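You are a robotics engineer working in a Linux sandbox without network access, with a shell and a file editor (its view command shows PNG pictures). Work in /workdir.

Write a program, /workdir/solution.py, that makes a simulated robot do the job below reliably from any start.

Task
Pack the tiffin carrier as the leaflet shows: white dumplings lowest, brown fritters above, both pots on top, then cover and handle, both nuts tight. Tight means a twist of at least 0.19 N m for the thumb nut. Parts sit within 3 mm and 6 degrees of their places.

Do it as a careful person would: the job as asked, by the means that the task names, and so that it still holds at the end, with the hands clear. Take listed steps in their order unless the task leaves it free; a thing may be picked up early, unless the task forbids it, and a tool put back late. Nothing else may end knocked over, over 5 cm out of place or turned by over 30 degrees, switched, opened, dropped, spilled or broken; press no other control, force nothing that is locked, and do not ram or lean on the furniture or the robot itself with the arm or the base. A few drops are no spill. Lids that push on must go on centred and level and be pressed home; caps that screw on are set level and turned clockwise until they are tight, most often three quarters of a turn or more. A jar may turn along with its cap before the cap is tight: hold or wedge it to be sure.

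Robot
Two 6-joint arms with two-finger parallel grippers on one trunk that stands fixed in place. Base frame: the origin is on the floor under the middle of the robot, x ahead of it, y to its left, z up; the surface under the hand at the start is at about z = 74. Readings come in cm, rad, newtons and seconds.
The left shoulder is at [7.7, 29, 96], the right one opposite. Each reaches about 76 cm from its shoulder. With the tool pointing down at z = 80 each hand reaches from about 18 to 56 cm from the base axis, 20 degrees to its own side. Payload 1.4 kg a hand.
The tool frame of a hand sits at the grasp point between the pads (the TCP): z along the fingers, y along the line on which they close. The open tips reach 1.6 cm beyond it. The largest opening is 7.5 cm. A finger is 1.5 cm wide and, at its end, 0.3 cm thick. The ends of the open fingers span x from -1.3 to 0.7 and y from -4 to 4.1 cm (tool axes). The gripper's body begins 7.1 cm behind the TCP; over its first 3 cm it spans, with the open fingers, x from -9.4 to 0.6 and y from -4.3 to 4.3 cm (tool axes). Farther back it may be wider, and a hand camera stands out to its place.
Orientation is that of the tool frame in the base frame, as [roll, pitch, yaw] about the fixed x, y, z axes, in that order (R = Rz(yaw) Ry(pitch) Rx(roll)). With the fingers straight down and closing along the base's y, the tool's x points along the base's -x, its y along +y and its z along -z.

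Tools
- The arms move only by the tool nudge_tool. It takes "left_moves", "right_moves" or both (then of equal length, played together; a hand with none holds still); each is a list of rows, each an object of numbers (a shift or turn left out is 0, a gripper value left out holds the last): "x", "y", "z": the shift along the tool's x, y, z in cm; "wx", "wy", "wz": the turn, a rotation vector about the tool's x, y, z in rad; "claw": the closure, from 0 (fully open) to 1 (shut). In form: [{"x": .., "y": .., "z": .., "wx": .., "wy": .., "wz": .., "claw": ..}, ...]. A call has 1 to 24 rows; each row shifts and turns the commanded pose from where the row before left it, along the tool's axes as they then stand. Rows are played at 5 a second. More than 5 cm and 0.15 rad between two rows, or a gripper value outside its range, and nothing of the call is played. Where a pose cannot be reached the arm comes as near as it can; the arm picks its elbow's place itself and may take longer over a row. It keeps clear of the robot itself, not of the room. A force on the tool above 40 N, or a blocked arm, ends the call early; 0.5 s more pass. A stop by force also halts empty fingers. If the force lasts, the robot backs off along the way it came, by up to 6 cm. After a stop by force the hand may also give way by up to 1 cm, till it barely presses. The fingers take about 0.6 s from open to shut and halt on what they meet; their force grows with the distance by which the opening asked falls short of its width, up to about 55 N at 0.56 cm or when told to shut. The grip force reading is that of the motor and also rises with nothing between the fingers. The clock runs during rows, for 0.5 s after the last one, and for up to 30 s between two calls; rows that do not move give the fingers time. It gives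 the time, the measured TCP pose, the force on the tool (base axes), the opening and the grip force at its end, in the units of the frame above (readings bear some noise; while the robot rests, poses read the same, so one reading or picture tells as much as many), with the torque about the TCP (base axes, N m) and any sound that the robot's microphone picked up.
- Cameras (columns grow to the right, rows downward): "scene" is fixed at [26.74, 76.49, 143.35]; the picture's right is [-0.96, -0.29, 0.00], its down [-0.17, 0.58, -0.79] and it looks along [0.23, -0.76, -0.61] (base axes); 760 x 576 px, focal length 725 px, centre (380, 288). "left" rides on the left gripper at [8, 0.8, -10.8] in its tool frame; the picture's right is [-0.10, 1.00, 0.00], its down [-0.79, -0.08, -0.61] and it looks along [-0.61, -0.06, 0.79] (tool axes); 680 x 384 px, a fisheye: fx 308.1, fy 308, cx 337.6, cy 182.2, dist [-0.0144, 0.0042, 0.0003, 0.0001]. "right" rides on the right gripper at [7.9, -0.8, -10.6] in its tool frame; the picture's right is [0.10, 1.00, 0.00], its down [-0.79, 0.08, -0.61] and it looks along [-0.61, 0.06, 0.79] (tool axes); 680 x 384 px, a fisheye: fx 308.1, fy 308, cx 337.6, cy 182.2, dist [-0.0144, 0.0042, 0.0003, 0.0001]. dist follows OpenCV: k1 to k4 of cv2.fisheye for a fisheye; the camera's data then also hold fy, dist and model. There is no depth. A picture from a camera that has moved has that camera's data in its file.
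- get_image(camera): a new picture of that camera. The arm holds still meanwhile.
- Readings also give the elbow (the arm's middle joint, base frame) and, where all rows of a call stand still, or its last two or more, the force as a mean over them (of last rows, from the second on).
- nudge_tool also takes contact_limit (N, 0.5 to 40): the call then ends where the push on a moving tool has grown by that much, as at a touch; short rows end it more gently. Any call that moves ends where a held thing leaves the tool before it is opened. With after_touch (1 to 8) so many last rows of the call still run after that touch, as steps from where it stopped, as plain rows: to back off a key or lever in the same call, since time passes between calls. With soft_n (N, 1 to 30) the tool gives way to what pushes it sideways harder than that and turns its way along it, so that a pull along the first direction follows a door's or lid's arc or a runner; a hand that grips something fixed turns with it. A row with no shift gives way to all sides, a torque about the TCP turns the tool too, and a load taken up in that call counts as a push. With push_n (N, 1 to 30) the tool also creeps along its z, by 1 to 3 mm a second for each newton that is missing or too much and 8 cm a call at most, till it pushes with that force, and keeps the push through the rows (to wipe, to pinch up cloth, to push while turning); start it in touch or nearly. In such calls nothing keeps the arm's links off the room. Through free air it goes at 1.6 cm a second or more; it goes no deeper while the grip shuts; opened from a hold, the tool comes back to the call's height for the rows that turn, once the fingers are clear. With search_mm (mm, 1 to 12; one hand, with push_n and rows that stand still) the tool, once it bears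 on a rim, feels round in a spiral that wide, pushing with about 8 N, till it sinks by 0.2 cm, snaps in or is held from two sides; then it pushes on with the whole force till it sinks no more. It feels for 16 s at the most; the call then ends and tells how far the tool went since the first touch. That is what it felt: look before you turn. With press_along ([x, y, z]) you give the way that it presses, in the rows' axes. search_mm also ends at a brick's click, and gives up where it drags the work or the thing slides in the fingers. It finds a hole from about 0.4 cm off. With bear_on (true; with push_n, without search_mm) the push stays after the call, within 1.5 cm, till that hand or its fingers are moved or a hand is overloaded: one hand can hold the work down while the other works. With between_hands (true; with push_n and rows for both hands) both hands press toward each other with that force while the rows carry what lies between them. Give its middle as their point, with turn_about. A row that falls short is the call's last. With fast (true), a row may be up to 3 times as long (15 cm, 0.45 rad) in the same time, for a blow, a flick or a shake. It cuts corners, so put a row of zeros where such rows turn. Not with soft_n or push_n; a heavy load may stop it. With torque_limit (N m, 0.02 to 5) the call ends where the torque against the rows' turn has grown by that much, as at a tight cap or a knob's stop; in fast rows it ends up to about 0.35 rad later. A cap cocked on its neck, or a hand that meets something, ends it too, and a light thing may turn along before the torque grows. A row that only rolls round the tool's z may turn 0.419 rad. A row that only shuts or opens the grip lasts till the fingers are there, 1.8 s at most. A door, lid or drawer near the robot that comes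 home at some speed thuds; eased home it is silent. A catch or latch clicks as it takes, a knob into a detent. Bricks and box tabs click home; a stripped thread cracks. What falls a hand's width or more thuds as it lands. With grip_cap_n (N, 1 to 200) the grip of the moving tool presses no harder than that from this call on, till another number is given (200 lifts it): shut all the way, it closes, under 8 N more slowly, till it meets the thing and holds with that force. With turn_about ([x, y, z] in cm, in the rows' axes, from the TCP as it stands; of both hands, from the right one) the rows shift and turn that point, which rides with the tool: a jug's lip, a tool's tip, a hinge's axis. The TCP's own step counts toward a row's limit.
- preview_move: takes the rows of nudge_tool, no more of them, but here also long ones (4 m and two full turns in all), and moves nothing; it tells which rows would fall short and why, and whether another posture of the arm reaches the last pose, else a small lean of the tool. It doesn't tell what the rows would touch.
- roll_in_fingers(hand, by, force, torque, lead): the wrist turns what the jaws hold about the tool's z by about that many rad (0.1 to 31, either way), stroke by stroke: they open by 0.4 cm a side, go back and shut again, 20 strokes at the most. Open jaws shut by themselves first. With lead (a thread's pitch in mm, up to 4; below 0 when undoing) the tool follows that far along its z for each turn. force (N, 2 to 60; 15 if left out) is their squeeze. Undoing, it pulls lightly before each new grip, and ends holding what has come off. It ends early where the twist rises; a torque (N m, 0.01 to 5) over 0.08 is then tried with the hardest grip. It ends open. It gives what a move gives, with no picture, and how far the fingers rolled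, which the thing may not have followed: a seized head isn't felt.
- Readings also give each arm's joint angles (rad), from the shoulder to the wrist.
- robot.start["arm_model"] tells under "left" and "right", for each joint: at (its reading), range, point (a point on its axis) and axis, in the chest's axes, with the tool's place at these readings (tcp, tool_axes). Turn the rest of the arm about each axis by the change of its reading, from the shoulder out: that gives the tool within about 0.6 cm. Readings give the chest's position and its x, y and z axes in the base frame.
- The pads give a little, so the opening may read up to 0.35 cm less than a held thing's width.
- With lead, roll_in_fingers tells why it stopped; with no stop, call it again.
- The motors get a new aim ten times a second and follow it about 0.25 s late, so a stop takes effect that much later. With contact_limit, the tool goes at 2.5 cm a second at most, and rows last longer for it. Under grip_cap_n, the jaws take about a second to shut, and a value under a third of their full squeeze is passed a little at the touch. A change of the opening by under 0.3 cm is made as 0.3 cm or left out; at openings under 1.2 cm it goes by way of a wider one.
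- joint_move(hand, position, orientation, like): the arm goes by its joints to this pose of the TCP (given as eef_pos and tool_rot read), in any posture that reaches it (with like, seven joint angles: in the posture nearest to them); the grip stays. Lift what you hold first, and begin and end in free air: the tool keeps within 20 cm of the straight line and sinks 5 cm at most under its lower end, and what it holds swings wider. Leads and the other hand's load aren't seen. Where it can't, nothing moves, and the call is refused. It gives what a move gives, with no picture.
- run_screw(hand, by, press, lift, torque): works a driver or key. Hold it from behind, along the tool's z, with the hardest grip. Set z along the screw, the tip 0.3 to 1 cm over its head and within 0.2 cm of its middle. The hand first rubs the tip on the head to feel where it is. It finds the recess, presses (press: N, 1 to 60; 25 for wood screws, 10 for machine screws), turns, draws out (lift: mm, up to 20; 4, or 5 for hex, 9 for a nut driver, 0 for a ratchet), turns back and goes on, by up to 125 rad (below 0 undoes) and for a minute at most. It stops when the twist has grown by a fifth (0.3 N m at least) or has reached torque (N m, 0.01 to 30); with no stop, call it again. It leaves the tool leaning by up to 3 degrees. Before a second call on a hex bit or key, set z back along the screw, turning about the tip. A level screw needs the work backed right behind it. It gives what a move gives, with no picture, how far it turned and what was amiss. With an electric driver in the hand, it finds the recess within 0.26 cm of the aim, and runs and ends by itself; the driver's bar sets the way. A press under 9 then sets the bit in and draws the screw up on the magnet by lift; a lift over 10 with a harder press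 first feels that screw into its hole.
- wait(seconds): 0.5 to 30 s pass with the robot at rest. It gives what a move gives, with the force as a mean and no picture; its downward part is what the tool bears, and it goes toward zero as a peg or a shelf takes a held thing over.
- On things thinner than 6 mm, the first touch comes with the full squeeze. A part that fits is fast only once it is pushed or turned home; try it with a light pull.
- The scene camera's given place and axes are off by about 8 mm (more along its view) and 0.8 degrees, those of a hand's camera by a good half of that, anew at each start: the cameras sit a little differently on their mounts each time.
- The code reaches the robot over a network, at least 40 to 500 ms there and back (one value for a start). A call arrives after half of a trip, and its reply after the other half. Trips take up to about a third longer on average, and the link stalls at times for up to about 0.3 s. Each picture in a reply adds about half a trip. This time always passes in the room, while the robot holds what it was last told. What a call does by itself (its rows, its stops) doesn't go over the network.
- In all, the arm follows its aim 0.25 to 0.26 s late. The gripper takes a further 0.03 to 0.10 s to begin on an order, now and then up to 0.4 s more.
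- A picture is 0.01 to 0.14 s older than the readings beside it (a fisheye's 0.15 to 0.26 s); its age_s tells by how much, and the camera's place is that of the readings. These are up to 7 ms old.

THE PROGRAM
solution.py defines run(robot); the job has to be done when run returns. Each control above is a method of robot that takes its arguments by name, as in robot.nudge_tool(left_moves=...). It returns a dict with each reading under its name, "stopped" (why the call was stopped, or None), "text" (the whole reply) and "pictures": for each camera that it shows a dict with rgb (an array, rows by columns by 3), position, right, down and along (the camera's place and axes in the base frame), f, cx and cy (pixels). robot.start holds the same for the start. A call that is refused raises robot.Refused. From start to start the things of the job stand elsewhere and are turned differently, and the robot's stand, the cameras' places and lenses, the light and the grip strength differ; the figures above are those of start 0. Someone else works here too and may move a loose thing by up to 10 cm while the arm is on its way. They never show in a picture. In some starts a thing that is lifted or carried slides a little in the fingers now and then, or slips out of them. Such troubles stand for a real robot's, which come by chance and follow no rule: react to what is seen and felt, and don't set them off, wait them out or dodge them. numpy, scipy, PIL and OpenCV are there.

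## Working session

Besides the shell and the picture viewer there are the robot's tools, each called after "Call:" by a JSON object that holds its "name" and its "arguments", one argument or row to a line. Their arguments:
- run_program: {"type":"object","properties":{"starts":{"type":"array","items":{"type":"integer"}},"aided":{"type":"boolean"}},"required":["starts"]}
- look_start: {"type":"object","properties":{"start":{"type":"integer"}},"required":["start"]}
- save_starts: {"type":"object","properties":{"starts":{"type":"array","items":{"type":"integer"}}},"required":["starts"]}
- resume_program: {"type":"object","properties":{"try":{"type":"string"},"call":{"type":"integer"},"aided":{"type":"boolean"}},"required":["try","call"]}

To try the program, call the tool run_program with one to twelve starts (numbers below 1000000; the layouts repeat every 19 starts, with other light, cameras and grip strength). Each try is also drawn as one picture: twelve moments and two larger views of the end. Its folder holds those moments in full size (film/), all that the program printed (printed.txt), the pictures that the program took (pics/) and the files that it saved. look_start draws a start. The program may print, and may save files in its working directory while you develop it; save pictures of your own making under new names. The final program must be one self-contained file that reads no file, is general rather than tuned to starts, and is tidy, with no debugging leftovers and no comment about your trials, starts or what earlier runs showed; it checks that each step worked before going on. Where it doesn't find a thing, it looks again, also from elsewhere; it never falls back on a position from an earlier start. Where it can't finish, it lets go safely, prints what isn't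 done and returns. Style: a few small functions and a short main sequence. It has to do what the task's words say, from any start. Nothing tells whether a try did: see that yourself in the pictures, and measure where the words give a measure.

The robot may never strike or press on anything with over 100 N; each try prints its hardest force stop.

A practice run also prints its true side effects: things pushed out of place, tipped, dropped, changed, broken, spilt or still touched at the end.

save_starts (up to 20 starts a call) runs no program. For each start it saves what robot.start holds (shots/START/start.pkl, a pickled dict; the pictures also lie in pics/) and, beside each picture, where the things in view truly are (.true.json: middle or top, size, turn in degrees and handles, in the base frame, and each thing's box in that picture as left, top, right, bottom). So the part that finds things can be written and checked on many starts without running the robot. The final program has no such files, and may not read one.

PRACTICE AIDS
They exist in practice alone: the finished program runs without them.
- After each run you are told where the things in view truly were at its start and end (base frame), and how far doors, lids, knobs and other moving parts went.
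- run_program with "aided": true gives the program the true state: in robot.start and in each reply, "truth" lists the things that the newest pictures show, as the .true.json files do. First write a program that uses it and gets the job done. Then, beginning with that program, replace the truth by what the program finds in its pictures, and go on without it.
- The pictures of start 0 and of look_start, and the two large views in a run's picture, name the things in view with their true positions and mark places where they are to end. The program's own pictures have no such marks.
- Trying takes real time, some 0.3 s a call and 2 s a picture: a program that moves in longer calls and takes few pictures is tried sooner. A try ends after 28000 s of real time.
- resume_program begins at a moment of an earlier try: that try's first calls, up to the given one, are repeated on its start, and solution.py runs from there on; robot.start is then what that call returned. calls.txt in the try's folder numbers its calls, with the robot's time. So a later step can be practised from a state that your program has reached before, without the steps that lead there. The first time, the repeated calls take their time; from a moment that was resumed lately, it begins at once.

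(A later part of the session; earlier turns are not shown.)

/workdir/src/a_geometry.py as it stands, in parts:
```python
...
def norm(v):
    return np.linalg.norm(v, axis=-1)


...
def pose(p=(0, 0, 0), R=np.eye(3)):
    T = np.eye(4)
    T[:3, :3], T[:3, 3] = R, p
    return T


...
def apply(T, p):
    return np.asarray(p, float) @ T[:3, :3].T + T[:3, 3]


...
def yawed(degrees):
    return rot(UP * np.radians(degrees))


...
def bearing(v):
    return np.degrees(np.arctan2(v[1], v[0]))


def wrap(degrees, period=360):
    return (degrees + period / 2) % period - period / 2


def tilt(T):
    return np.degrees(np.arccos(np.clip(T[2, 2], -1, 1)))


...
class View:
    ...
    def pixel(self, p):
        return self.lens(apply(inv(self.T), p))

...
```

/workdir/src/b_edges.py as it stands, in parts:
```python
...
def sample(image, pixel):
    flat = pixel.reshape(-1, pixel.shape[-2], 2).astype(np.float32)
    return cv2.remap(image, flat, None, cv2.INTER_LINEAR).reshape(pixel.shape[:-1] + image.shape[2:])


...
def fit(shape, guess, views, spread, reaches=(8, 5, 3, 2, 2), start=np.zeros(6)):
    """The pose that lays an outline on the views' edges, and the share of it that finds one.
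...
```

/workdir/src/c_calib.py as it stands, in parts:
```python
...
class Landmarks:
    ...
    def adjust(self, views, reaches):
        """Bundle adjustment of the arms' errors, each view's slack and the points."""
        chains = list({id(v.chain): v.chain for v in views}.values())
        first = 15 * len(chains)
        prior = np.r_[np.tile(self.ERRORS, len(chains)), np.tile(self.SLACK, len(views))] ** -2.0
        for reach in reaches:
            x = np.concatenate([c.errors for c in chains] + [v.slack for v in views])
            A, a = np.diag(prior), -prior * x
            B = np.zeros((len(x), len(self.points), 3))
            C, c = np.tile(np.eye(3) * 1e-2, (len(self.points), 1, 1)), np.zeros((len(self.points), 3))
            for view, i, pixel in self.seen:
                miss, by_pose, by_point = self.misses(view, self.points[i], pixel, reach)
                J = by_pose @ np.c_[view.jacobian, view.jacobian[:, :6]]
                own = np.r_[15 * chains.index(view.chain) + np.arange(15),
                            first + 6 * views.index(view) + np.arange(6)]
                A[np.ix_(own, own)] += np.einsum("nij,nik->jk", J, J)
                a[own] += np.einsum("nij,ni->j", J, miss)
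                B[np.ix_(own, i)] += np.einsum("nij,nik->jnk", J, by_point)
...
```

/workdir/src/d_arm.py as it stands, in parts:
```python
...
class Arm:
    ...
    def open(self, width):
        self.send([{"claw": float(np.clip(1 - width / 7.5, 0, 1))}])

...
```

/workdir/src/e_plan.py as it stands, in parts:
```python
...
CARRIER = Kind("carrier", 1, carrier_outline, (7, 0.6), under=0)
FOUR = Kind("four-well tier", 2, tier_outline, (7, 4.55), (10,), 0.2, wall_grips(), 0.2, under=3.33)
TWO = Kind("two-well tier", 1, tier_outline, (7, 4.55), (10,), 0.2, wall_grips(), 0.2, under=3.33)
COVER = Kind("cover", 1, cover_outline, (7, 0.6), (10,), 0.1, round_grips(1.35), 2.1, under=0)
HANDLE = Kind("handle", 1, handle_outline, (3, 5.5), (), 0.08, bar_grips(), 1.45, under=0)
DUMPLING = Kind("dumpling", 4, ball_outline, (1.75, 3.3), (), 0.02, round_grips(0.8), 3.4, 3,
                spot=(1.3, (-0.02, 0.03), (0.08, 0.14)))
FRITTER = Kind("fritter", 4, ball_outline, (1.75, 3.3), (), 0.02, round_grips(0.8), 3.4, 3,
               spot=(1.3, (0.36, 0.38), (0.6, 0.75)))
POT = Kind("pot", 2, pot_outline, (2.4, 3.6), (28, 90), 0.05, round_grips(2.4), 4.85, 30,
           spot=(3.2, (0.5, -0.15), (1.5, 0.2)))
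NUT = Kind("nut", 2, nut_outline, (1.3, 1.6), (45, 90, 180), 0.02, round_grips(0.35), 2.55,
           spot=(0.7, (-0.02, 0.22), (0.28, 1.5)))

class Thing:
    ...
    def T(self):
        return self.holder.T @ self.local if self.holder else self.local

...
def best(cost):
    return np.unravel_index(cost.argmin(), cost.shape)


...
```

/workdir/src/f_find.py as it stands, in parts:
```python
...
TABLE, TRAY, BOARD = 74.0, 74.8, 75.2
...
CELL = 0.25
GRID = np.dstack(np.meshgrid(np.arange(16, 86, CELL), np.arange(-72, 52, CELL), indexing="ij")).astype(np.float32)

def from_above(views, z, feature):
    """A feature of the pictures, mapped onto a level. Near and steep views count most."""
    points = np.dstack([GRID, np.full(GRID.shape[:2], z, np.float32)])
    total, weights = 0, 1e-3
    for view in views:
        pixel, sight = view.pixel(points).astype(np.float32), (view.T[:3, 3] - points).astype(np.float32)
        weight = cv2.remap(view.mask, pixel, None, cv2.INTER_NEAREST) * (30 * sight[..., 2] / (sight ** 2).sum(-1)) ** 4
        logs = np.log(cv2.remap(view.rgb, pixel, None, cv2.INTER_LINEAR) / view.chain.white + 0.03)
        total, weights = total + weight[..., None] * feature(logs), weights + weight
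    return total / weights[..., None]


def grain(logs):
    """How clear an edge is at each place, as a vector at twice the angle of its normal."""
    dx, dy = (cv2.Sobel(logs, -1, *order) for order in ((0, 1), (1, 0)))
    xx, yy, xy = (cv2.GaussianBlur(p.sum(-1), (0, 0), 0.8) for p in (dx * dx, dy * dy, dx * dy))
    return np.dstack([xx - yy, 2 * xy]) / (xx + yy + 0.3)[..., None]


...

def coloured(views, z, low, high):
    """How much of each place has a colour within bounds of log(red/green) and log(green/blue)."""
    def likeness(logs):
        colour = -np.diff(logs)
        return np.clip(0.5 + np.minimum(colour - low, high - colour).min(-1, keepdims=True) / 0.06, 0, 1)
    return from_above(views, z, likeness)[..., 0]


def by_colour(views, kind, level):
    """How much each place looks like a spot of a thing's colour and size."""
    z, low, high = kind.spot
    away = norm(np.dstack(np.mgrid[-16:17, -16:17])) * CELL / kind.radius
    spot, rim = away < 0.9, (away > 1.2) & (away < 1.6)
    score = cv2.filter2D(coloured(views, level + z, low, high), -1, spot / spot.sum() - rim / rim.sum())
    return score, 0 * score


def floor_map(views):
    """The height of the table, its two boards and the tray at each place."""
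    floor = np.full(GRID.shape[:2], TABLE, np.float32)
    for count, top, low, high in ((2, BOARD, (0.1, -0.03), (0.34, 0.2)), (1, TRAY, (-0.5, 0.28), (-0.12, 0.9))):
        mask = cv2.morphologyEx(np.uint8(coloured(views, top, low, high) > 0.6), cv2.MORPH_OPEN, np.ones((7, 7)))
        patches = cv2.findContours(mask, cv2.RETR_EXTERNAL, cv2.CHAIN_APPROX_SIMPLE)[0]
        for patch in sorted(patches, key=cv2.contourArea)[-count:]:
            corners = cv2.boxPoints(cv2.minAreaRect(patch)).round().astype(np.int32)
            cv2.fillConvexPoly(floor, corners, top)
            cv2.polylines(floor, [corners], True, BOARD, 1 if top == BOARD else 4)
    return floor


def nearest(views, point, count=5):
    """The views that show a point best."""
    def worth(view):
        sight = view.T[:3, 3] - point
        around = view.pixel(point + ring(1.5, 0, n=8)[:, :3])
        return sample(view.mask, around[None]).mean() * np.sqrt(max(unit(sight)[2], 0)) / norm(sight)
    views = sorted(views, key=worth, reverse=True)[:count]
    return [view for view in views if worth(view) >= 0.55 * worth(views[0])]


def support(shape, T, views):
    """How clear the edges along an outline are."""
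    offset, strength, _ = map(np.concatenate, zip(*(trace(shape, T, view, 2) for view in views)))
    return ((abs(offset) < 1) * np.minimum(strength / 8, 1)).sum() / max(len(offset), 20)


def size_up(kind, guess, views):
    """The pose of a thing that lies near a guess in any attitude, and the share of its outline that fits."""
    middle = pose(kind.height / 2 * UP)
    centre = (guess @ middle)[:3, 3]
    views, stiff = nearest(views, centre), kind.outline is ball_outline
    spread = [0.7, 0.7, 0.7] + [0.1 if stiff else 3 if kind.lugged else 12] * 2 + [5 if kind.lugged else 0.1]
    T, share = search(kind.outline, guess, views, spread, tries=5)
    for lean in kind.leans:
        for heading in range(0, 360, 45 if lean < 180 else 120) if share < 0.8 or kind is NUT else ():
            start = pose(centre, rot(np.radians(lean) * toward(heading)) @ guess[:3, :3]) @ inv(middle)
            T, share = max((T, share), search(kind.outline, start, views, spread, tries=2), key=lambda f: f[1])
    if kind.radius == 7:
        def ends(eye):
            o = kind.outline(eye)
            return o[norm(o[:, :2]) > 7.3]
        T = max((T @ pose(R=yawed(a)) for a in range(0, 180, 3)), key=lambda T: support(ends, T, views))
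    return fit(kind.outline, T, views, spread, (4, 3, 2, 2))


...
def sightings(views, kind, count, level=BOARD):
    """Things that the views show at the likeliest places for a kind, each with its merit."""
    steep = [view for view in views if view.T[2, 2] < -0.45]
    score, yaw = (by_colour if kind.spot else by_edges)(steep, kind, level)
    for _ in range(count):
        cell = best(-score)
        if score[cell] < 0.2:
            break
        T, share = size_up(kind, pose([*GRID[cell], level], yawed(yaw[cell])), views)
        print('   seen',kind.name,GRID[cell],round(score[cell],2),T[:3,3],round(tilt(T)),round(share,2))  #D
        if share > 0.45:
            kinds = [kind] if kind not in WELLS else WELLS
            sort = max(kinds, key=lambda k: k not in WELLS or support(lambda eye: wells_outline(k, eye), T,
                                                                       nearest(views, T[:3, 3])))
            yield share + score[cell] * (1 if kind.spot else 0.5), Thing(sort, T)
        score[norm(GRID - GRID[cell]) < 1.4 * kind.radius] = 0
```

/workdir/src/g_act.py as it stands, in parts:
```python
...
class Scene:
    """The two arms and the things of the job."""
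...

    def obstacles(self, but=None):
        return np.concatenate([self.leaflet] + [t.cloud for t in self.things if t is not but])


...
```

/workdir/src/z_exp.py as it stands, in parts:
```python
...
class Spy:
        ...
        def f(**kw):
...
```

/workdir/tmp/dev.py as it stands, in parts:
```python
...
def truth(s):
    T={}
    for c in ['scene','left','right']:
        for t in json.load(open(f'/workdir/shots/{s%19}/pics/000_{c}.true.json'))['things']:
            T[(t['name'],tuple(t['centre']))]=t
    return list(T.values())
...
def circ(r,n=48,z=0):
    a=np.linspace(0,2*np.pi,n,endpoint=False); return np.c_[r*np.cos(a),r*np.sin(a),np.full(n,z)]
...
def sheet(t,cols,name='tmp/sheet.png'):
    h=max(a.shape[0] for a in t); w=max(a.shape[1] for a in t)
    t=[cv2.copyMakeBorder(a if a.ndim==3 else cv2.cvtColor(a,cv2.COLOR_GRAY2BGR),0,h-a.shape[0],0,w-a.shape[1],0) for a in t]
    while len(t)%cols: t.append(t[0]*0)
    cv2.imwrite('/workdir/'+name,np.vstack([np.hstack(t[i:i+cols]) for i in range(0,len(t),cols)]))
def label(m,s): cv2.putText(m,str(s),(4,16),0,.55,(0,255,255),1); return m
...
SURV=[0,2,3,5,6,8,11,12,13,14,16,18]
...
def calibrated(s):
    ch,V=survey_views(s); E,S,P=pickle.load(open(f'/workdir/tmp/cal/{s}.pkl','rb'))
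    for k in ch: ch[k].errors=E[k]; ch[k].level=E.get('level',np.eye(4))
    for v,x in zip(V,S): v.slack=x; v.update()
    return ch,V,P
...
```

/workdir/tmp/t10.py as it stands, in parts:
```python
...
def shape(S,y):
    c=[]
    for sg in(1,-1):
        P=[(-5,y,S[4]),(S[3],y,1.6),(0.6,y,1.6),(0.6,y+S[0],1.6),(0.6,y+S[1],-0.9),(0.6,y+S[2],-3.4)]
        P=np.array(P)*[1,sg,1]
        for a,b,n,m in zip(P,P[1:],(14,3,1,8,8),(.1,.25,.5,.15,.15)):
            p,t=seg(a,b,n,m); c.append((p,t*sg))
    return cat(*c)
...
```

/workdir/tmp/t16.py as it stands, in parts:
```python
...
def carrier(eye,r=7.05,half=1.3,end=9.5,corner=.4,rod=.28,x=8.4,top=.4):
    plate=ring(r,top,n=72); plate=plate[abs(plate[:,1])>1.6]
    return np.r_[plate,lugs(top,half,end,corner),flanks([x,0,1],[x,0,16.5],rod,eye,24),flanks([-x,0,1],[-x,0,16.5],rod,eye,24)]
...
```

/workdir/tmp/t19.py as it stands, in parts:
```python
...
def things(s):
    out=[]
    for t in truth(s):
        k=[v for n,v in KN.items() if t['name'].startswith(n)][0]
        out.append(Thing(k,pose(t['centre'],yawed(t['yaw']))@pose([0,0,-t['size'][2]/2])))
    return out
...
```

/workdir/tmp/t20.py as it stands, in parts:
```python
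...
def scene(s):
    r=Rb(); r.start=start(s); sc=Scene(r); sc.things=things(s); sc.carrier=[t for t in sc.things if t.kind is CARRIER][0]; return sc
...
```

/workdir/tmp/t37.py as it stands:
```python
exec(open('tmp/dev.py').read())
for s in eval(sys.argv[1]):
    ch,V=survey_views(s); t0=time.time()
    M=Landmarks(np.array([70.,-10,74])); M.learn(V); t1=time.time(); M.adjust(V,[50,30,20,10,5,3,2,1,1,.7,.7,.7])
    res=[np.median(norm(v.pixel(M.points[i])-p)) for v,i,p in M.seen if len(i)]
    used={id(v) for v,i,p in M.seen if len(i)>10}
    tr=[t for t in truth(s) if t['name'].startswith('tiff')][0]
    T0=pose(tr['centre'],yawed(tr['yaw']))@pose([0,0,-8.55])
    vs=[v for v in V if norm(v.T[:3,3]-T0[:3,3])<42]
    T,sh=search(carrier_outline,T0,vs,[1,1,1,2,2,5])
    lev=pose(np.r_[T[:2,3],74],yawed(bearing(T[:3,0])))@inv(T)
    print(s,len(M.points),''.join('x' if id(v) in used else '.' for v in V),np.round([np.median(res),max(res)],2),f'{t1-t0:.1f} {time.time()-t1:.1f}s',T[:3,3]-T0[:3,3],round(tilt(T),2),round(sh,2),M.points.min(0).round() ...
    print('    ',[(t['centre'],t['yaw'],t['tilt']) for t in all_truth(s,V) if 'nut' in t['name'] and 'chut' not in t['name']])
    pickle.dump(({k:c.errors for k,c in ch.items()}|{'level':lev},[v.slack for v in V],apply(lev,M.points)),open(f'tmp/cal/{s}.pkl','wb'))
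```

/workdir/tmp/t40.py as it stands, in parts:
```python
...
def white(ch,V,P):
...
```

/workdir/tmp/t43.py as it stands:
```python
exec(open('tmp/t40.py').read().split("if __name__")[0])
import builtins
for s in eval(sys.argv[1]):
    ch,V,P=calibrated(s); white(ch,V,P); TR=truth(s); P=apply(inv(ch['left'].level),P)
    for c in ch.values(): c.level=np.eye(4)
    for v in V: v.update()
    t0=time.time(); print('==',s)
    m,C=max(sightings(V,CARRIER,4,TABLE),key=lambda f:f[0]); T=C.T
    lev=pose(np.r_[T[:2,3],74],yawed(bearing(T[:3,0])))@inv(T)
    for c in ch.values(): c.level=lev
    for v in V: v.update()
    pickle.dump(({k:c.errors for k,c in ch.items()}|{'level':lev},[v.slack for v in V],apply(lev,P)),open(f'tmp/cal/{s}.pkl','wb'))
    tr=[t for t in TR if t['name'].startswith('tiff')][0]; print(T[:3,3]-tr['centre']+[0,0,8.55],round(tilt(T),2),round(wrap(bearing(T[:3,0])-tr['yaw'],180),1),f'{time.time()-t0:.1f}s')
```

```bash
cd /workdir; sed -i 's/np.tile(np.eye(3) \* 1e-2, (len(self.points), 1, 1))/np.tile(np.eye(3) * 2e-4 * reach, (len(self.points), 1, 1))/' src/c_calib.py
cat >> src/f_find.py <<'EOF'


def take_stock(scene, views):
    """Finds all things that are not yet packed."""
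    scene.things = [t for t in scene.things if t.holder or t is scene.carrier]
    seen = [found for kinds in ((FOUR, TWO), (COVER,), (HANDLE,), (DUMPLING,), (FRITTER,), (POT,), (NUT,))
            for wanted in [sum(scene.missing(kind) for kind in kinds)] if wanted
            for found in sightings(views, kinds[0], wanted + 2)]
    for _, new in sorted(seen, key=lambda found: -found[0]):
        if scene.missing(new.kind) and all(norm(t.T[:2, 3] - new.T[:2, 3]) > 1.4 * min(t.kind.radius, new.kind.radius)
                                           for t in scene.things):
            scene.things.append(new)
EOF
python3 - <<'EOF'
p='/workdir/src/g_act.py'; s=open(p).read()
s=s.replace('''    def obstacles(self''','''    def missing(self, kind):
        return kind.count - sum(t.kind is kind for t in self.things)

    def obstacles(self''')
open(p,'w').write(s)
EOF
(python3 tmp/t37.py "SURV[:6]" > tmp/o1.txt &  python3 tmp/t37.py "SURV[6:]" > tmp/o2.txt; wait); (python3 tmp/t43.py "SURV[:6]" > tmp/o1.txt &  python3 tmp/t43.py "SURV[6:]" > tmp/o2.txt; wait); cat tmp/o1.txt tmp/o2.txt | grep -v seen | tr -d '\n' | sed 's/==/\n/g; s/  */ /g'
cat > tmp/t44.py <<'EOF'
exec(open('tmp/t40.py').read().split("if __name__")[0])
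import io,contextlib
KN={'four':FOUR,'two-':TWO,'rice':DUMPLING,'unni':FRITTER,'chut':POT,'carrier c':COVER,'carry':HANDLE,'tiff':CARRIER,'thumb':NUT}
for s in eval(sys.argv[1]):
    ch,V,P=calibrated(s); white(ch,V,P); TR=truth(s); t0=time.time()
    sc=Scene.__new__(Scene); buf=io.StringIO()
    with contextlib.redirect_stdout(buf):
        sc.carrier=max(sightings(V,CARRIER,4,TABLE),key=lambda f:f[0])[1]; sc.things=[sc.carrier]
        take_stock(sc,V); sc.floor=floor_map([v for v in V if v.T[2,2]<-.45])
    open(f'tmp/cal/{s}.txt','w').write(buf.getvalue())
    c=[t for t in TR if t['name'].startswith('tiff')][0]; off=np.r_[sc.carrier.T[:2,3]-c['centre'][:2],0]; out=[]
    for t in sorted(sc.things[1:],key=lambda t:t.kind.name):
        if t.kind is NUT: out.append(f"nut{apply(t.T,[0,0,.8]).round(1)} t{tilt(t.T):.0f}>{bearing(t.T[:3,2]):.0f}"); continue
        tr=min([k for k in TR if KN[[n for n in KN if k['name'].startswith(n)][0]] is t.kind],key=lambda k:norm(k['centre']-t.T[:3,3]))
        d=apply(t.T,[0,0,tr['size'][2]/2])-off-tr['centre']; dy=wrap(bearing(t.T[:3,0])-tr['yaw'],180) if t.kind.lugged else 0; dt=tilt(t.T)-tr['tilt'] if t.kind.outline is not ball_outline else 0
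        if norm(d)>.35 or abs(dy)>3 or abs(dt)>3: out.append(f"{t.kind.name[:5]}{t.T[:2,3].round()} d{d.round(1)} y{dy:.0f} t{dt:.0f}")
    print(s,len(sc.things),f'{time.time()-t0:.0f}s',' | '.join(out))
    pickle.dump(([(t.kind.name,t.T) for t in sc.things],sc.floor),open(f'tmp/cal/{s}_things.pkl','wb'))
EOF
(python3 tmp/t44.py "SURV[:6]" > tmp/o1.txt &  python3 tmp/t44.py "SURV[6:]" > tmp/o2.txt; wait); echo; cat tmp/o1.txt tmp/o2.txt | sed 's/  */ /g'
```

```text
 0[-1.11 -0.16 -0.37] 0.81 -0.2 2.3s
 2[-0.53 -0.28 -0.57] 1.18 0.1 1.3s
 3[-0.88 0.28 -0.36] 0.69 0.5 1.8s
 5[-0.84 -0.5 -0.42] 1.02 0.1 1.6s
 6[-1.47 -0.06 -0.39] 0.79 -0.5 1.9s
 8[-1.94 -0.1 -0.66] 0.94 0.2 1.8s
 11[ 0.33 0.4 -0.55] 0.79 -0.3 1.8s
 12[ 0.51 0.43 -0.65] 0.73 -0.0 1.7s
 13[-0.28 0.68 -0.31] 0.86 -0.0 1.7s
 14[-0.55 0.34 0.15] 0.58 0.5 1.8s
 16[ 0.05 0.33 -0.58] 1.18 -0.3 1.9s
 18[-0.84 -0.67 -0.08] 0.72 3.8 1.6s
0 18 20s nut[42.5 9. 76. ] t1>-150 | nut[46.8 10.1 76. ] t2>63
2 18 18s four-[56. 38.] d[ 0.3 -0. -0.2] y-1 t1 | nut[38.9 19.4 75.9] t2>-116 | nut[31. 20.2 76. ] t1>-116
3 18 16s nut[25.2 6.5 76. ] t2>170 | nut[31.1 6.6 76. ] t0>-74
5 18 13s cover[ 37. -45.] d[-0.2 0.1 -0.3] y-0 t0 | nut[57.1 11.3 75.9] t0>-55 | nut[36.7 8.2 75.8] t1>-57
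6 18 16s nut[50.6 17.5 76. ] t2>-141 | nut[43.4 7.4 75.1] t57>-94
8 18 17s nut[43.1 11. 76. ] t1>-16 | nut[44.6 6. 76. ] t2>-101
11 18 14s nut[70.7 10.3 75.8] t1>2 | nut[40.8 5.2 75. ] t21>176
12 18 17s four-[43. 27.] d[-0.4 -0.1 0. ] y1 t0 | nut[40.8 9.9 76. ] t0>116 | nut[49.2 4.8 75.2] t52>-93
13 18 16s nut[52.5 11.2 75.1] t58>-88 | nut[29.2 12.4 75.4] t161>75
14 18 13s nut[29.5 15. 75.9] t1>-171 | nut[45.9 16.1 75.9] t0>145
16 18 13s nut[33.6 11.3 74.5] t178>105 | nut[28.2 41.1 76.6] t75>-0
18 18 12s cover[ 31. -53.] d[-0.3 0.1 0.4] y0 t1 | four-[35. 28.] d[ 0.3 0.2 -0.3] y-0 t2 | four-[56. 33.] d[ 0.3 0.1 -0.6] y-1 t2 | nut[55.2 9.8 75.7] t1>32 | nut[27.5 10.8 75. ] t54>-175 | pot[44. 9.] d[ 0.2 0.1 -0.4] y0 t1 | pot[37. 9.] d[ 0.1 0.2 -0.3] y0 t1 | two-w[ 59. -51.] d[-0.1 -0.2 0.3] y-1 t1
```

```bash
cd /workdir; grep -h nut tmp/cal/16.txt tmp/cal/13.txt tmp/cal/11.txt tmp/cal/3.txt; echo; cat tmp/cal/*.txt | grep -v carrier | awk '{print $2,$NF}' | sort | awk '{a[$1]=a[$1]" "$2} END{for(k in a)print k,a[k]}' | sed 's/0\././g'; cat > tmp/t45.py <<'EOF'
exec(open('tmp/t40.py').read().split("if __name__")[0])
t=[]
for s in SURV:
    th,fl=pickle.load(open(f'tmp/cal/{s}_things.pkl','rb')); ch,V,P=calibrated(s); white(ch,V,P)
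    m=from_above([v for v in V if v.T[2,2]<-.45],75.2,lambda l:np.exp(l)); m=np.ascontiguousarray(np.clip(m[...,::-1]*200,0,255).astype(np.uint8))
    e=cv2.morphologyEx(fl,cv2.MORPH_GRADIENT,np.ones((2,2)))>0; m[e]=(0,255,255)
    t.append(label(np.ascontiguousarray(m[::-1,::-1]),s))
sheet(t,3)
ch,V,P=calibrated(16); white(ch,V,P); p=np.array([47,11.5,76.8]); 
for v in nearest(V,p,8):
    c=np.log(sample(v.rgb,v.pixel(p+circ(.7,8))[None])[0]/v.chain.white+.03); print(round(v.T[2,2],2),norm(v.T[:3,3]-p).round(),np.median(-np.diff(c),0),np.exp(c).max())
EOF
python3 tmp/t45.py
```

```text
   seen nut [27.75 40.25] 0.59 [27.46 41.07 76.35] 75 0.66
   seen nut [33.5 11. ] 0.56 [33.65 11.25 75.34] 178 0.72
   seen nut [25.75 38.  ] 0.38 [24.92 37.91 75.82] 88 0.48
   seen nut [ 24.5 -46. ] 0.37 [ 25.37 -45.7   76.07] 89 0.63
   seen nut [52.25 11.25] 0.81 [52.46 11.91 74.65] 58 0.89
   seen nut [29.25 12.5 ] 0.51 [29.18 12.1  76.11] 161 0.7
   seen nut [ 23.5 -45. ] 0.37 [ 22.57 -44.73  76.21] 79 0.67
   seen nut [ 73.   -27.75] 0.23 [ 72.94 -26.63  76.25] 92 0.38
   seen nut [40.5   5.25] 0.83 [41.08  5.15 74.26] 21 0.88
   seen nut [71.5  10.25] 0.79 [70.69 10.26 75.05] 1 0.99
   seen nut [28.5 38. ] 0.38 [29.14 37.69 76.3 ] 90 0.7
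   seen nut [32.75 40.25] 0.26 [33.48 40.13 74.54] 99 0.38
   seen nut [25.  6.] 0.58 [25.19  6.49 75.25] 2 0.85
   seen nut [31.   6.5] 0.4 [31.12  6.59 75.21] 0 0.86
   seen nut [ 66.75 -41.5 ] 0.33 [ 64.69 -41.87  77.08] 91 0.53
   seen nut [ 66.25 -33.25] 0.24 [ 65.14 -32.01  77.91] 89 0.57

nut  .19 .25 .29 .3 .31 .34 .34 .34 .37 .38 .38 .48 .48 .53 .57 .57 .63 .65 .66 .67 .7 .7 .7 .72 .74 .76 .77 .77 .81 .82 .82 .84 .84 .85 .86 .86 .87 .87 .88 .88 .89 .92 .93 .94 .95 .99
dumpling  .12 .12 .15 .15 .16 .17 .18 .24 .27 .28 .28 .29 .3 .31 .31 .33 .34 .37 .37 .43 .44 .44 .5 .52 .79 .81 .81 .81 .82 .85 .85 .85 .86 .86 .87 .87 .87 .87 .87 .87 .87 .87 .87 .87 .87 .88 .88 .88 .88 .88 .88 .89 .89 .89 .9 .9 .9 .91 .92 .92 .94 .94 .94 .94 .95 .95 .96 .96 .96 .96 .96 .96
pot  .35 .72 .8 .81 .82 .83 .83 .84 .84 .84 .86 .86 .86 .86 .86 .86 .87 .88 .88 .88 .89 .91 .93 .94 .94
fritter  .1 .1 .11 .14 .15 .2 .21 .21 .29 .86 .9 .91 .92 .92 .92 .93 .93 .94 .94 .95 .95 .95 .95 .95 .96 .96 .96 .96 .96 .96 .96 .96 .96 .96 .97 .97 .97 .97 .97 .97 .98 .98 .98 .98 .98 .98 .98 .98 .99 .99 .99 .99 .99 1.0 1.0 1.0 1.0
four-well  .11 .15 .18 .19 .19 .19 .2 .21 .21 .23 .24 .28 .3 .38 .44 .46 .53 .55 .56 .56 .58 .59 .61 .62 .69 .69 .72 .74 .74 .74 .75 .75 .78 .78 .78 .78 .79 .8 .8 .81 .81 .82 .82 .82 .82 .83 .83 .84 .84 .84 .85 .85 .87 .87 .87 .87 .88 .89 .93 .94
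handle  .14 .2 .2 .21 .21 .22 .23 .25 .25 .3 .3 .33 .34 .37 .39 .39 .4 .4 .42 .44 .74 .75 .77 .78 .8 .8 .8 .8 .81 .81 .81 .82
cover  .31 .32 .33 .33 .35 .35 .35 .36 .38 .38 .38 .4 .41 .41 .42 .52 .58 .58 .6 .61 .61 .61 .62 .62 .83 .85 .85 .86 .87 .88 .89 .9 .9 .91 .93 .94
-0.76 32.0 [0.17 0.05] 0.5092627
-0.61 32.0 [0.16 0.08] 0.44935483
-0.65 39.0 [0.16 0.05] 0.4908295
-0.79 40.0 [0.33 0.06] 0.7258525
-0.14 37.0 [0.15 0.04] 0.31310502
-0.15 40.0 [0.15 0.04] 0.4318265
-0.29 42.0 [0.15 0.02] 0.486621
-0.53 44.0 [0.34 0.05] 0.80168945
```

View /workdir/tmp/sheet.png

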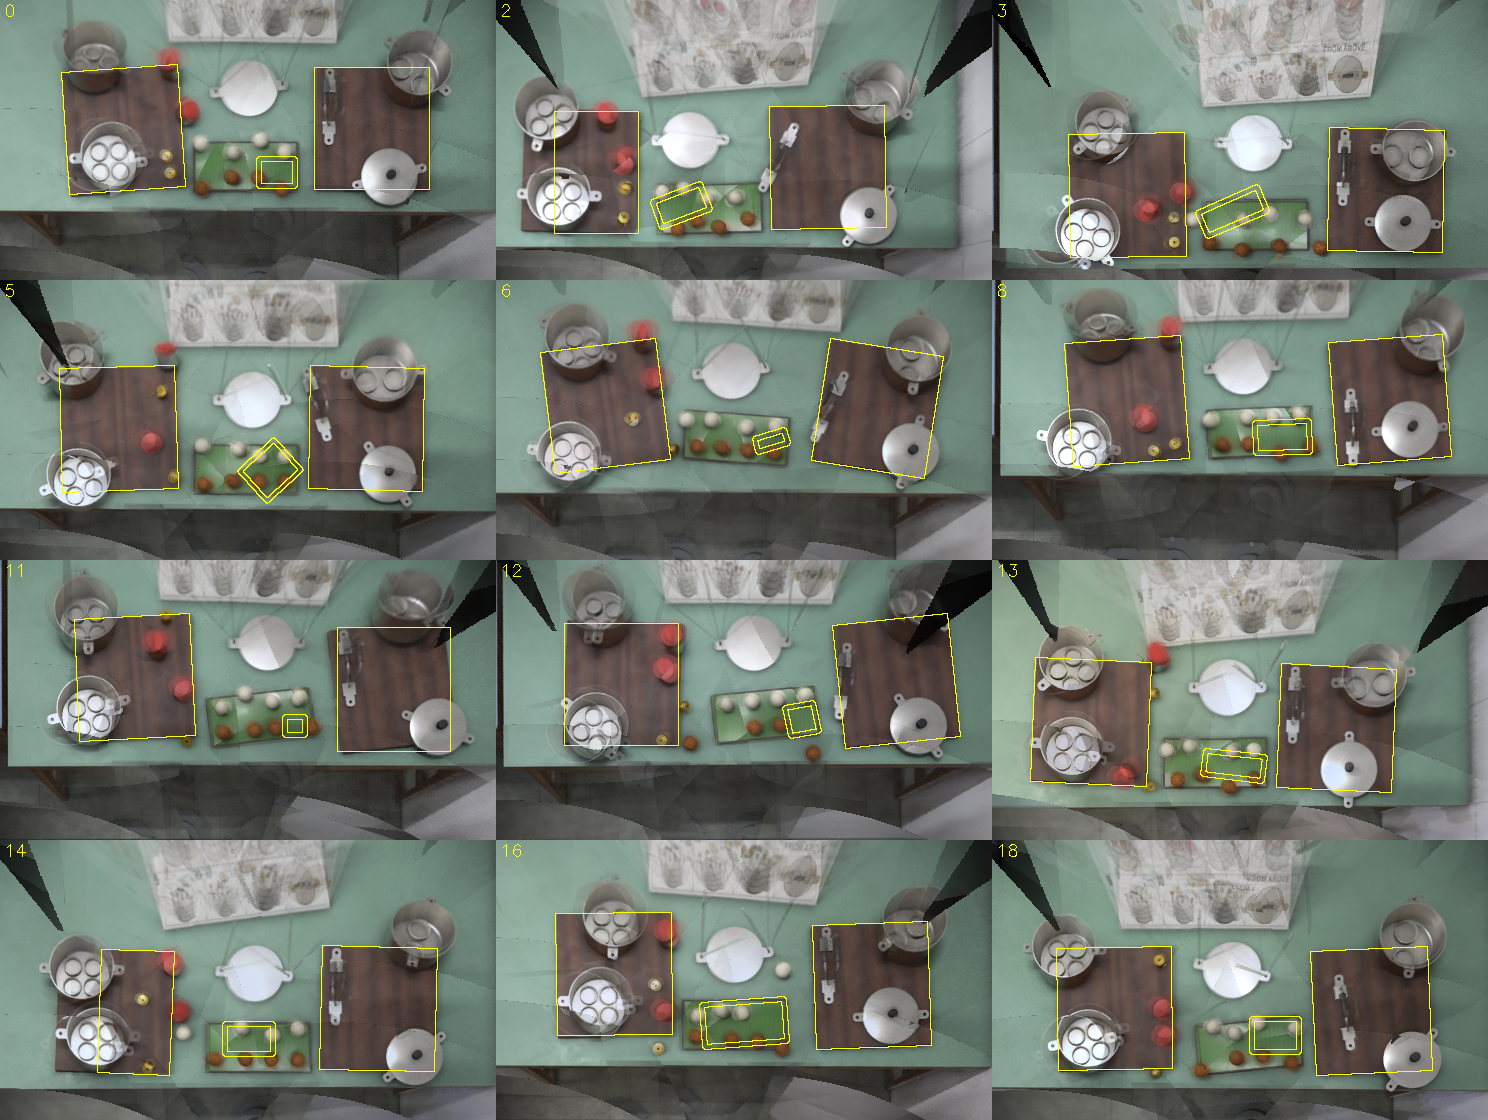

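```bash
cd /workdir; cat > tmp/t46.py <<'EOF'
exec(open('tmp/t40.py').read().split("if __name__")[0])
for s,p in ((16,(47,13.6,76.6)),(16,(28.2,41.1,76.6)),(16,(25.4,-45.7,76)),(16,(33.6,11.3,75)),(3,(31.1,6.6,76.6)),(14,(45.9,16.1,76.6)),(18,(27.5,10.8,75)),(11,(40.8,5.2,75)),(11,(29.5,37.7,76.3)),(13,(23,-44.7,76.2))):
    ch,V,P=calibrated(s); white(ch,V,P); p=np.array(p); o=[]
    for v in nearest(V,p,7):
        c=np.log(sample(v.rgb,v.pixel(p+circ(.7,8))[None])[0]/v.chain.white+.03); o.append(f"{np.median(-np.diff(c),0)}{np.median(np.exp(c)[:,0]):.1f}")
    print(s,p,' '.join(o).replace('0.','.'))
EOF
python3 tmp/t46.py
```

```text
16 [47.  13.6 76.6] [.14 .03].5 [.14 .04].4 [.15 .03].5 [.14 .03].4 [.16 .03].3 [.15 .02].4 [.16 .04].4
16 [28.2 41.1 76.6] [.22 .28].2
16 [ 25.4 -45.7  76. ] [.18 .23].2
16 [33.6 11.3 75. ] [.17 .64].9 [.   .01]1.2 [.2  .75].8 [.21 .79].7 [.21 .88].7 [.34 1.37].3 [.34 1.22].4
3 [31.1  6.6 76.6] [-.07  .07]1.4 [.21 .79].7 [.22 .78].9 [.22 .77].6 [.21 .82].9
14 [45.9 16.1 76.6] [.02 .48]1.3 [-.05  .19]1.3 [.2 .8]1.0 [.2  .78]1.1 [.19 .69].9 [.21 .79].8 [-.06  .32]1.1
18 [27.5 10.8 75. ] [.14 .65].8 [.15 1.08].3 [.24 1.04].5 [.19 .76].6 [.19 .86].6 [.27 .9 ].4
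11 [40.8  5.2 75. ] [.27 .91].4 [.23 .82].4 [.2  .78].5 [.22 .78].5 [.21 .75].6 [.23 .83].5 [.22 .75].7
11 [29.5 37.7 76.3] [.19 .22].2
13 [ 23.  -44.7  76.2] [.16 .19].2
```

```bash
cd /workdir; python3 - <<'EOF'
p='src/f_find.py'; s=open(p).read()
a=s.index('def from_above('); b=s.index('def grain(')
s=s[:a]+'''def from_above(views, z, feature, glare=1.0):
    """A feature of the pictures, mapped onto a level. Near and steep views count most."""
    points = np.dstack([GRID, np.full(GRID.shape[:2], z, np.float32)])
    total, weights = 0, 1e-4
    for view in [view for view in views if view.T[2, 2] < -0.4]:
        pixel, sight = view.pixel(points).astype(np.float32), (view.T[:3, 3] - points).astype(np.float32)
        rgb, shown = cv2.remap(view.rgb, pixel, None, cv2.INTER_LINEAR), cv2.remap(view.mask, pixel, None, cv2.INTER_NEAREST)
        weight = shown * (30 * sight[..., 2] / (sight ** 2).sum(-1)) ** 4 * np.where(rgb[..., 1] > 245, glare, 1)
        total, weights = total + weight[..., None] * feature(np.log(rgb / view.chain.white + 0.03)), weights + weight
    return np.float32(total / weights[..., None])


'''+s[b:]
s=s.replace('def coloured(views, z, low, high):','def coloured(views, z, low, high, glare=0.03):').replace('from_above(views, z, likeness)[..., 0]','from_above(views, z, likeness, glare)[..., 0]')
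s=s.replace('''    score = cv2.filter2D(coloured(views, level + z, low, high), -1, spot / spot.sum() - rim / rim.sum())
''','''    likeness = coloured(views, level + z, low, high, 1 if kind is DUMPLING else 0.03)
    score = cv2.filter2D(likeness, -1, spot / spot.sum() - rim / rim.sum())
''')
a=s.index('def floor_map('); b=s.index('def nearest(')
s=s[:a]+'''def floor_map(views):
    """The height of the table, its two boards and the tray at each place."""
    floor, table = np.full(GRID.shape[:2], TABLE), coloured(views, TRAY, (-0.3, -0.02), (-0.1, 0.2))
    offsets, yaws = np.dstack(np.mgrid[-90:91, -90:91]) * CELL, np.arange(-18, 19, 1.5)

    def inside(points, yaw, half):
        return np.clip((half - abs(points @ yawed(yaw)[:2, :2])).min(-1) / CELL + 0.5, 0, 1)

    for count, top, half, colour in ((2, BOARD, (15, 14.3), [(0.1, -0.03), (0.34, 0.2)]),
                                     (1, TRAY, (6.5, 13), [(-0.5, 0.25), (-0.12, 0.9)])):
        field = coloured(views, top, *colour) - table
        score = np.array([cv2.filter2D(field, -1, inside(offsets, yaw, half)) for yaw in yaws])
        for _ in range(count):
            k, *cell = best(-score)
            points = GRID - GRID[tuple(cell)]
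            floor[inside(points, yaws[k], half) > 0.5] = BOARD
            floor[inside(points, yaws[k], np.array(half) - 0.7) > 0.5] = top
            score[:, norm(points) < 35] = -np.inf
    return floor


'''+s[b:]
s=s.replace('''    steep = [view for view in views if view.T[2, 2] < -0.45]
    score, yaw = (by_colour if kind.spot else by_edges)(steep, kind, level)''','''    score, yaw = (by_colour if kind.spot else by_edges)(views, kind, level)''')
s=s.replace('''        T = max((T @ pose(R=yawed(a)) for a in range(0, 180, 3)), key=lambda T: support(ends, T, views))
    return fit(kind.outline, T, views, spread, (4, 3, 2, 2))''','''        turned = max((T @ pose(R=yawed(a)) for a in range(0, 180, 3)), key=lambda T: support(ends, T, views))
        T, share = max((T, share), fit(kind.outline, turned, views, spread), key=lambda f: f[1])
    return T, share''')
open(p,'w').write(s)
p='src/e_plan.py'; s=open(p).read()
s=s.replace('spot=(0.7, (-0.02, 0.22), (0.28, 1.5))','spot=(0.7, (0.04, 0.42), (0.36, 1.8))')
open(p,'w').write(s)
EOF
(python3 tmp/t43.py "SURV[:6]" > tmp/o1.txt &  python3 tmp/t43.py "SURV[6:]" > tmp/o2.txt; wait); cat tmp/o1.txt tmp/o2.txt | grep -v seen | tr -d '\n' | sed 's/==/|/g; s/  */ /g'
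(python3 tmp/t44.py "SURV[:6]" > tmp/o1.txt &  python3 tmp/t44.py "SURV[6:]" > tmp/o2.txt; wait); echo; cat tmp/o1.txt tmp/o2.txt | sed 's/  */ /g'; grep -h nut tmp/cal/*.txt | sed 's/\[[^]]*\]//g' | awk '{printf "%s/%s ",$3,$5}'; sed -i '/^ch,V,P=calibrated(16)/,$d' tmp/t45.py; python3 tmp/t45.py
```

```text
| 0[-1.12 -0.16 -0.37] 0.8 -0.2 2.1s| 2[-0.53 -0.28 -0.57] 1.17 0.1 1.2s| 3[-0.88 0.28 -0.36] 0.69 0.5 1.7s| 5[-0.84 -0.5 -0.42] 1.02 0.1 1.5s| 6[-1.47 -0.06 -0.39] 0.8 -0.5 1.8s| 8[-1.94 -0.1 -0.66] 0.95 0.2 1.6s| 11[ 0.33 0.4 -0.55] 0.79 -0.3 1.6s| 12[ 0.51 0.43 -0.65] 0.73 -0.0 1.5s| 13[-0.28 0.68 -0.31] 0.85 -0.0 1.4s| 14[-0.55 0.34 0.15] 0.58 0.5 1.5s| 16[ 0.05 0.33 -0.58] 1.17 -0.3 1.9s| 18[-0.83 -0.62 -0.1 ] 0.7 -0.1 1.5s
0 18 17s nut[46.8 10.2 76. ] t2>63 | nut[42.5 9. 76. ] t5>-147
2 18 14s four-[56. 38.] d[ 0.3 -0. -0.3] y-1 t1 | nut[38.8 19.4 75.9] t6>-44 | nut[30.9 20.2 76. ] t1>-25
3 18 17s nut[25.2 6.5 76. ] t2>164 | nut[31.1 6.6 76. ] t0>-61
5 18 14s cover[ 37. -45.] d[-0.2 0.1 -0.3] y-0 t0 | nut[57.1 11.3 75.9] t0>-52 | nut[36.7 8.2 75.8] t1>-60
6 18 17s nut[50.6 17.5 76. ] t2>-140 | nut[43.4 7.4 75.1] t57>-94
8 18 17s cover[ 48. -53.] d[ 0. -0.1 -0.3] y-0 t1 | nut[43.1 11. 76. ] t1>-13 | nut[44.6 6.1 76. ] t3>-112
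11 18 13s nut[70.7 10.3 75.8] t1>1 | nut[40.8 5.2 75. ] t21>176
12 18 15s four-[43. 27.] d[-0.4 -0.1 0. ] y1 t0 | nut[40.8 10. 76. ] t0>123 | nut[49.2 4.8 75.2] t52>-93
13 18 15s nut[52.5 11.2 75.1] t58>-87 | nut[29.2 12.4 75.4] t161>76
14 18 14s nut[29.5 15. 75.9] t1>-174 | nut[45.9 16.1 75.9] t0>82
16 18 17s nut[49.5 12. 75.9] t1>110 | nut[33.6 11.3 74.6] t178>105
18 18 13s cover[ 31. -53.] d[-0.3 0. -0.2] y0 t0 | nut[55.1 9.8 75.9] t1>-14 | nut[27.5 10.7 75.1] t53>-173
0.79/0.79 0.76/0.87 0.87/0.88 0.85/1.0 0.82/0.86 0.73/0.81 0.8/0.7 0.79/0.88 0.9/0.91 0.5/0.88 0.61/0.72 0.61/0.9 0.23/0.47 0.23/0.33 0.8/0.94 0.67/0.79 0.21/0.47 0.89/0.74 0.73/0.87 0.62/0.85 0.5/0.87 0.26/0.41 0.88/0.95 0.83/0.83 0.83/0.92 0.77/0.82 0.74/0.82 0.69/0.86 
```

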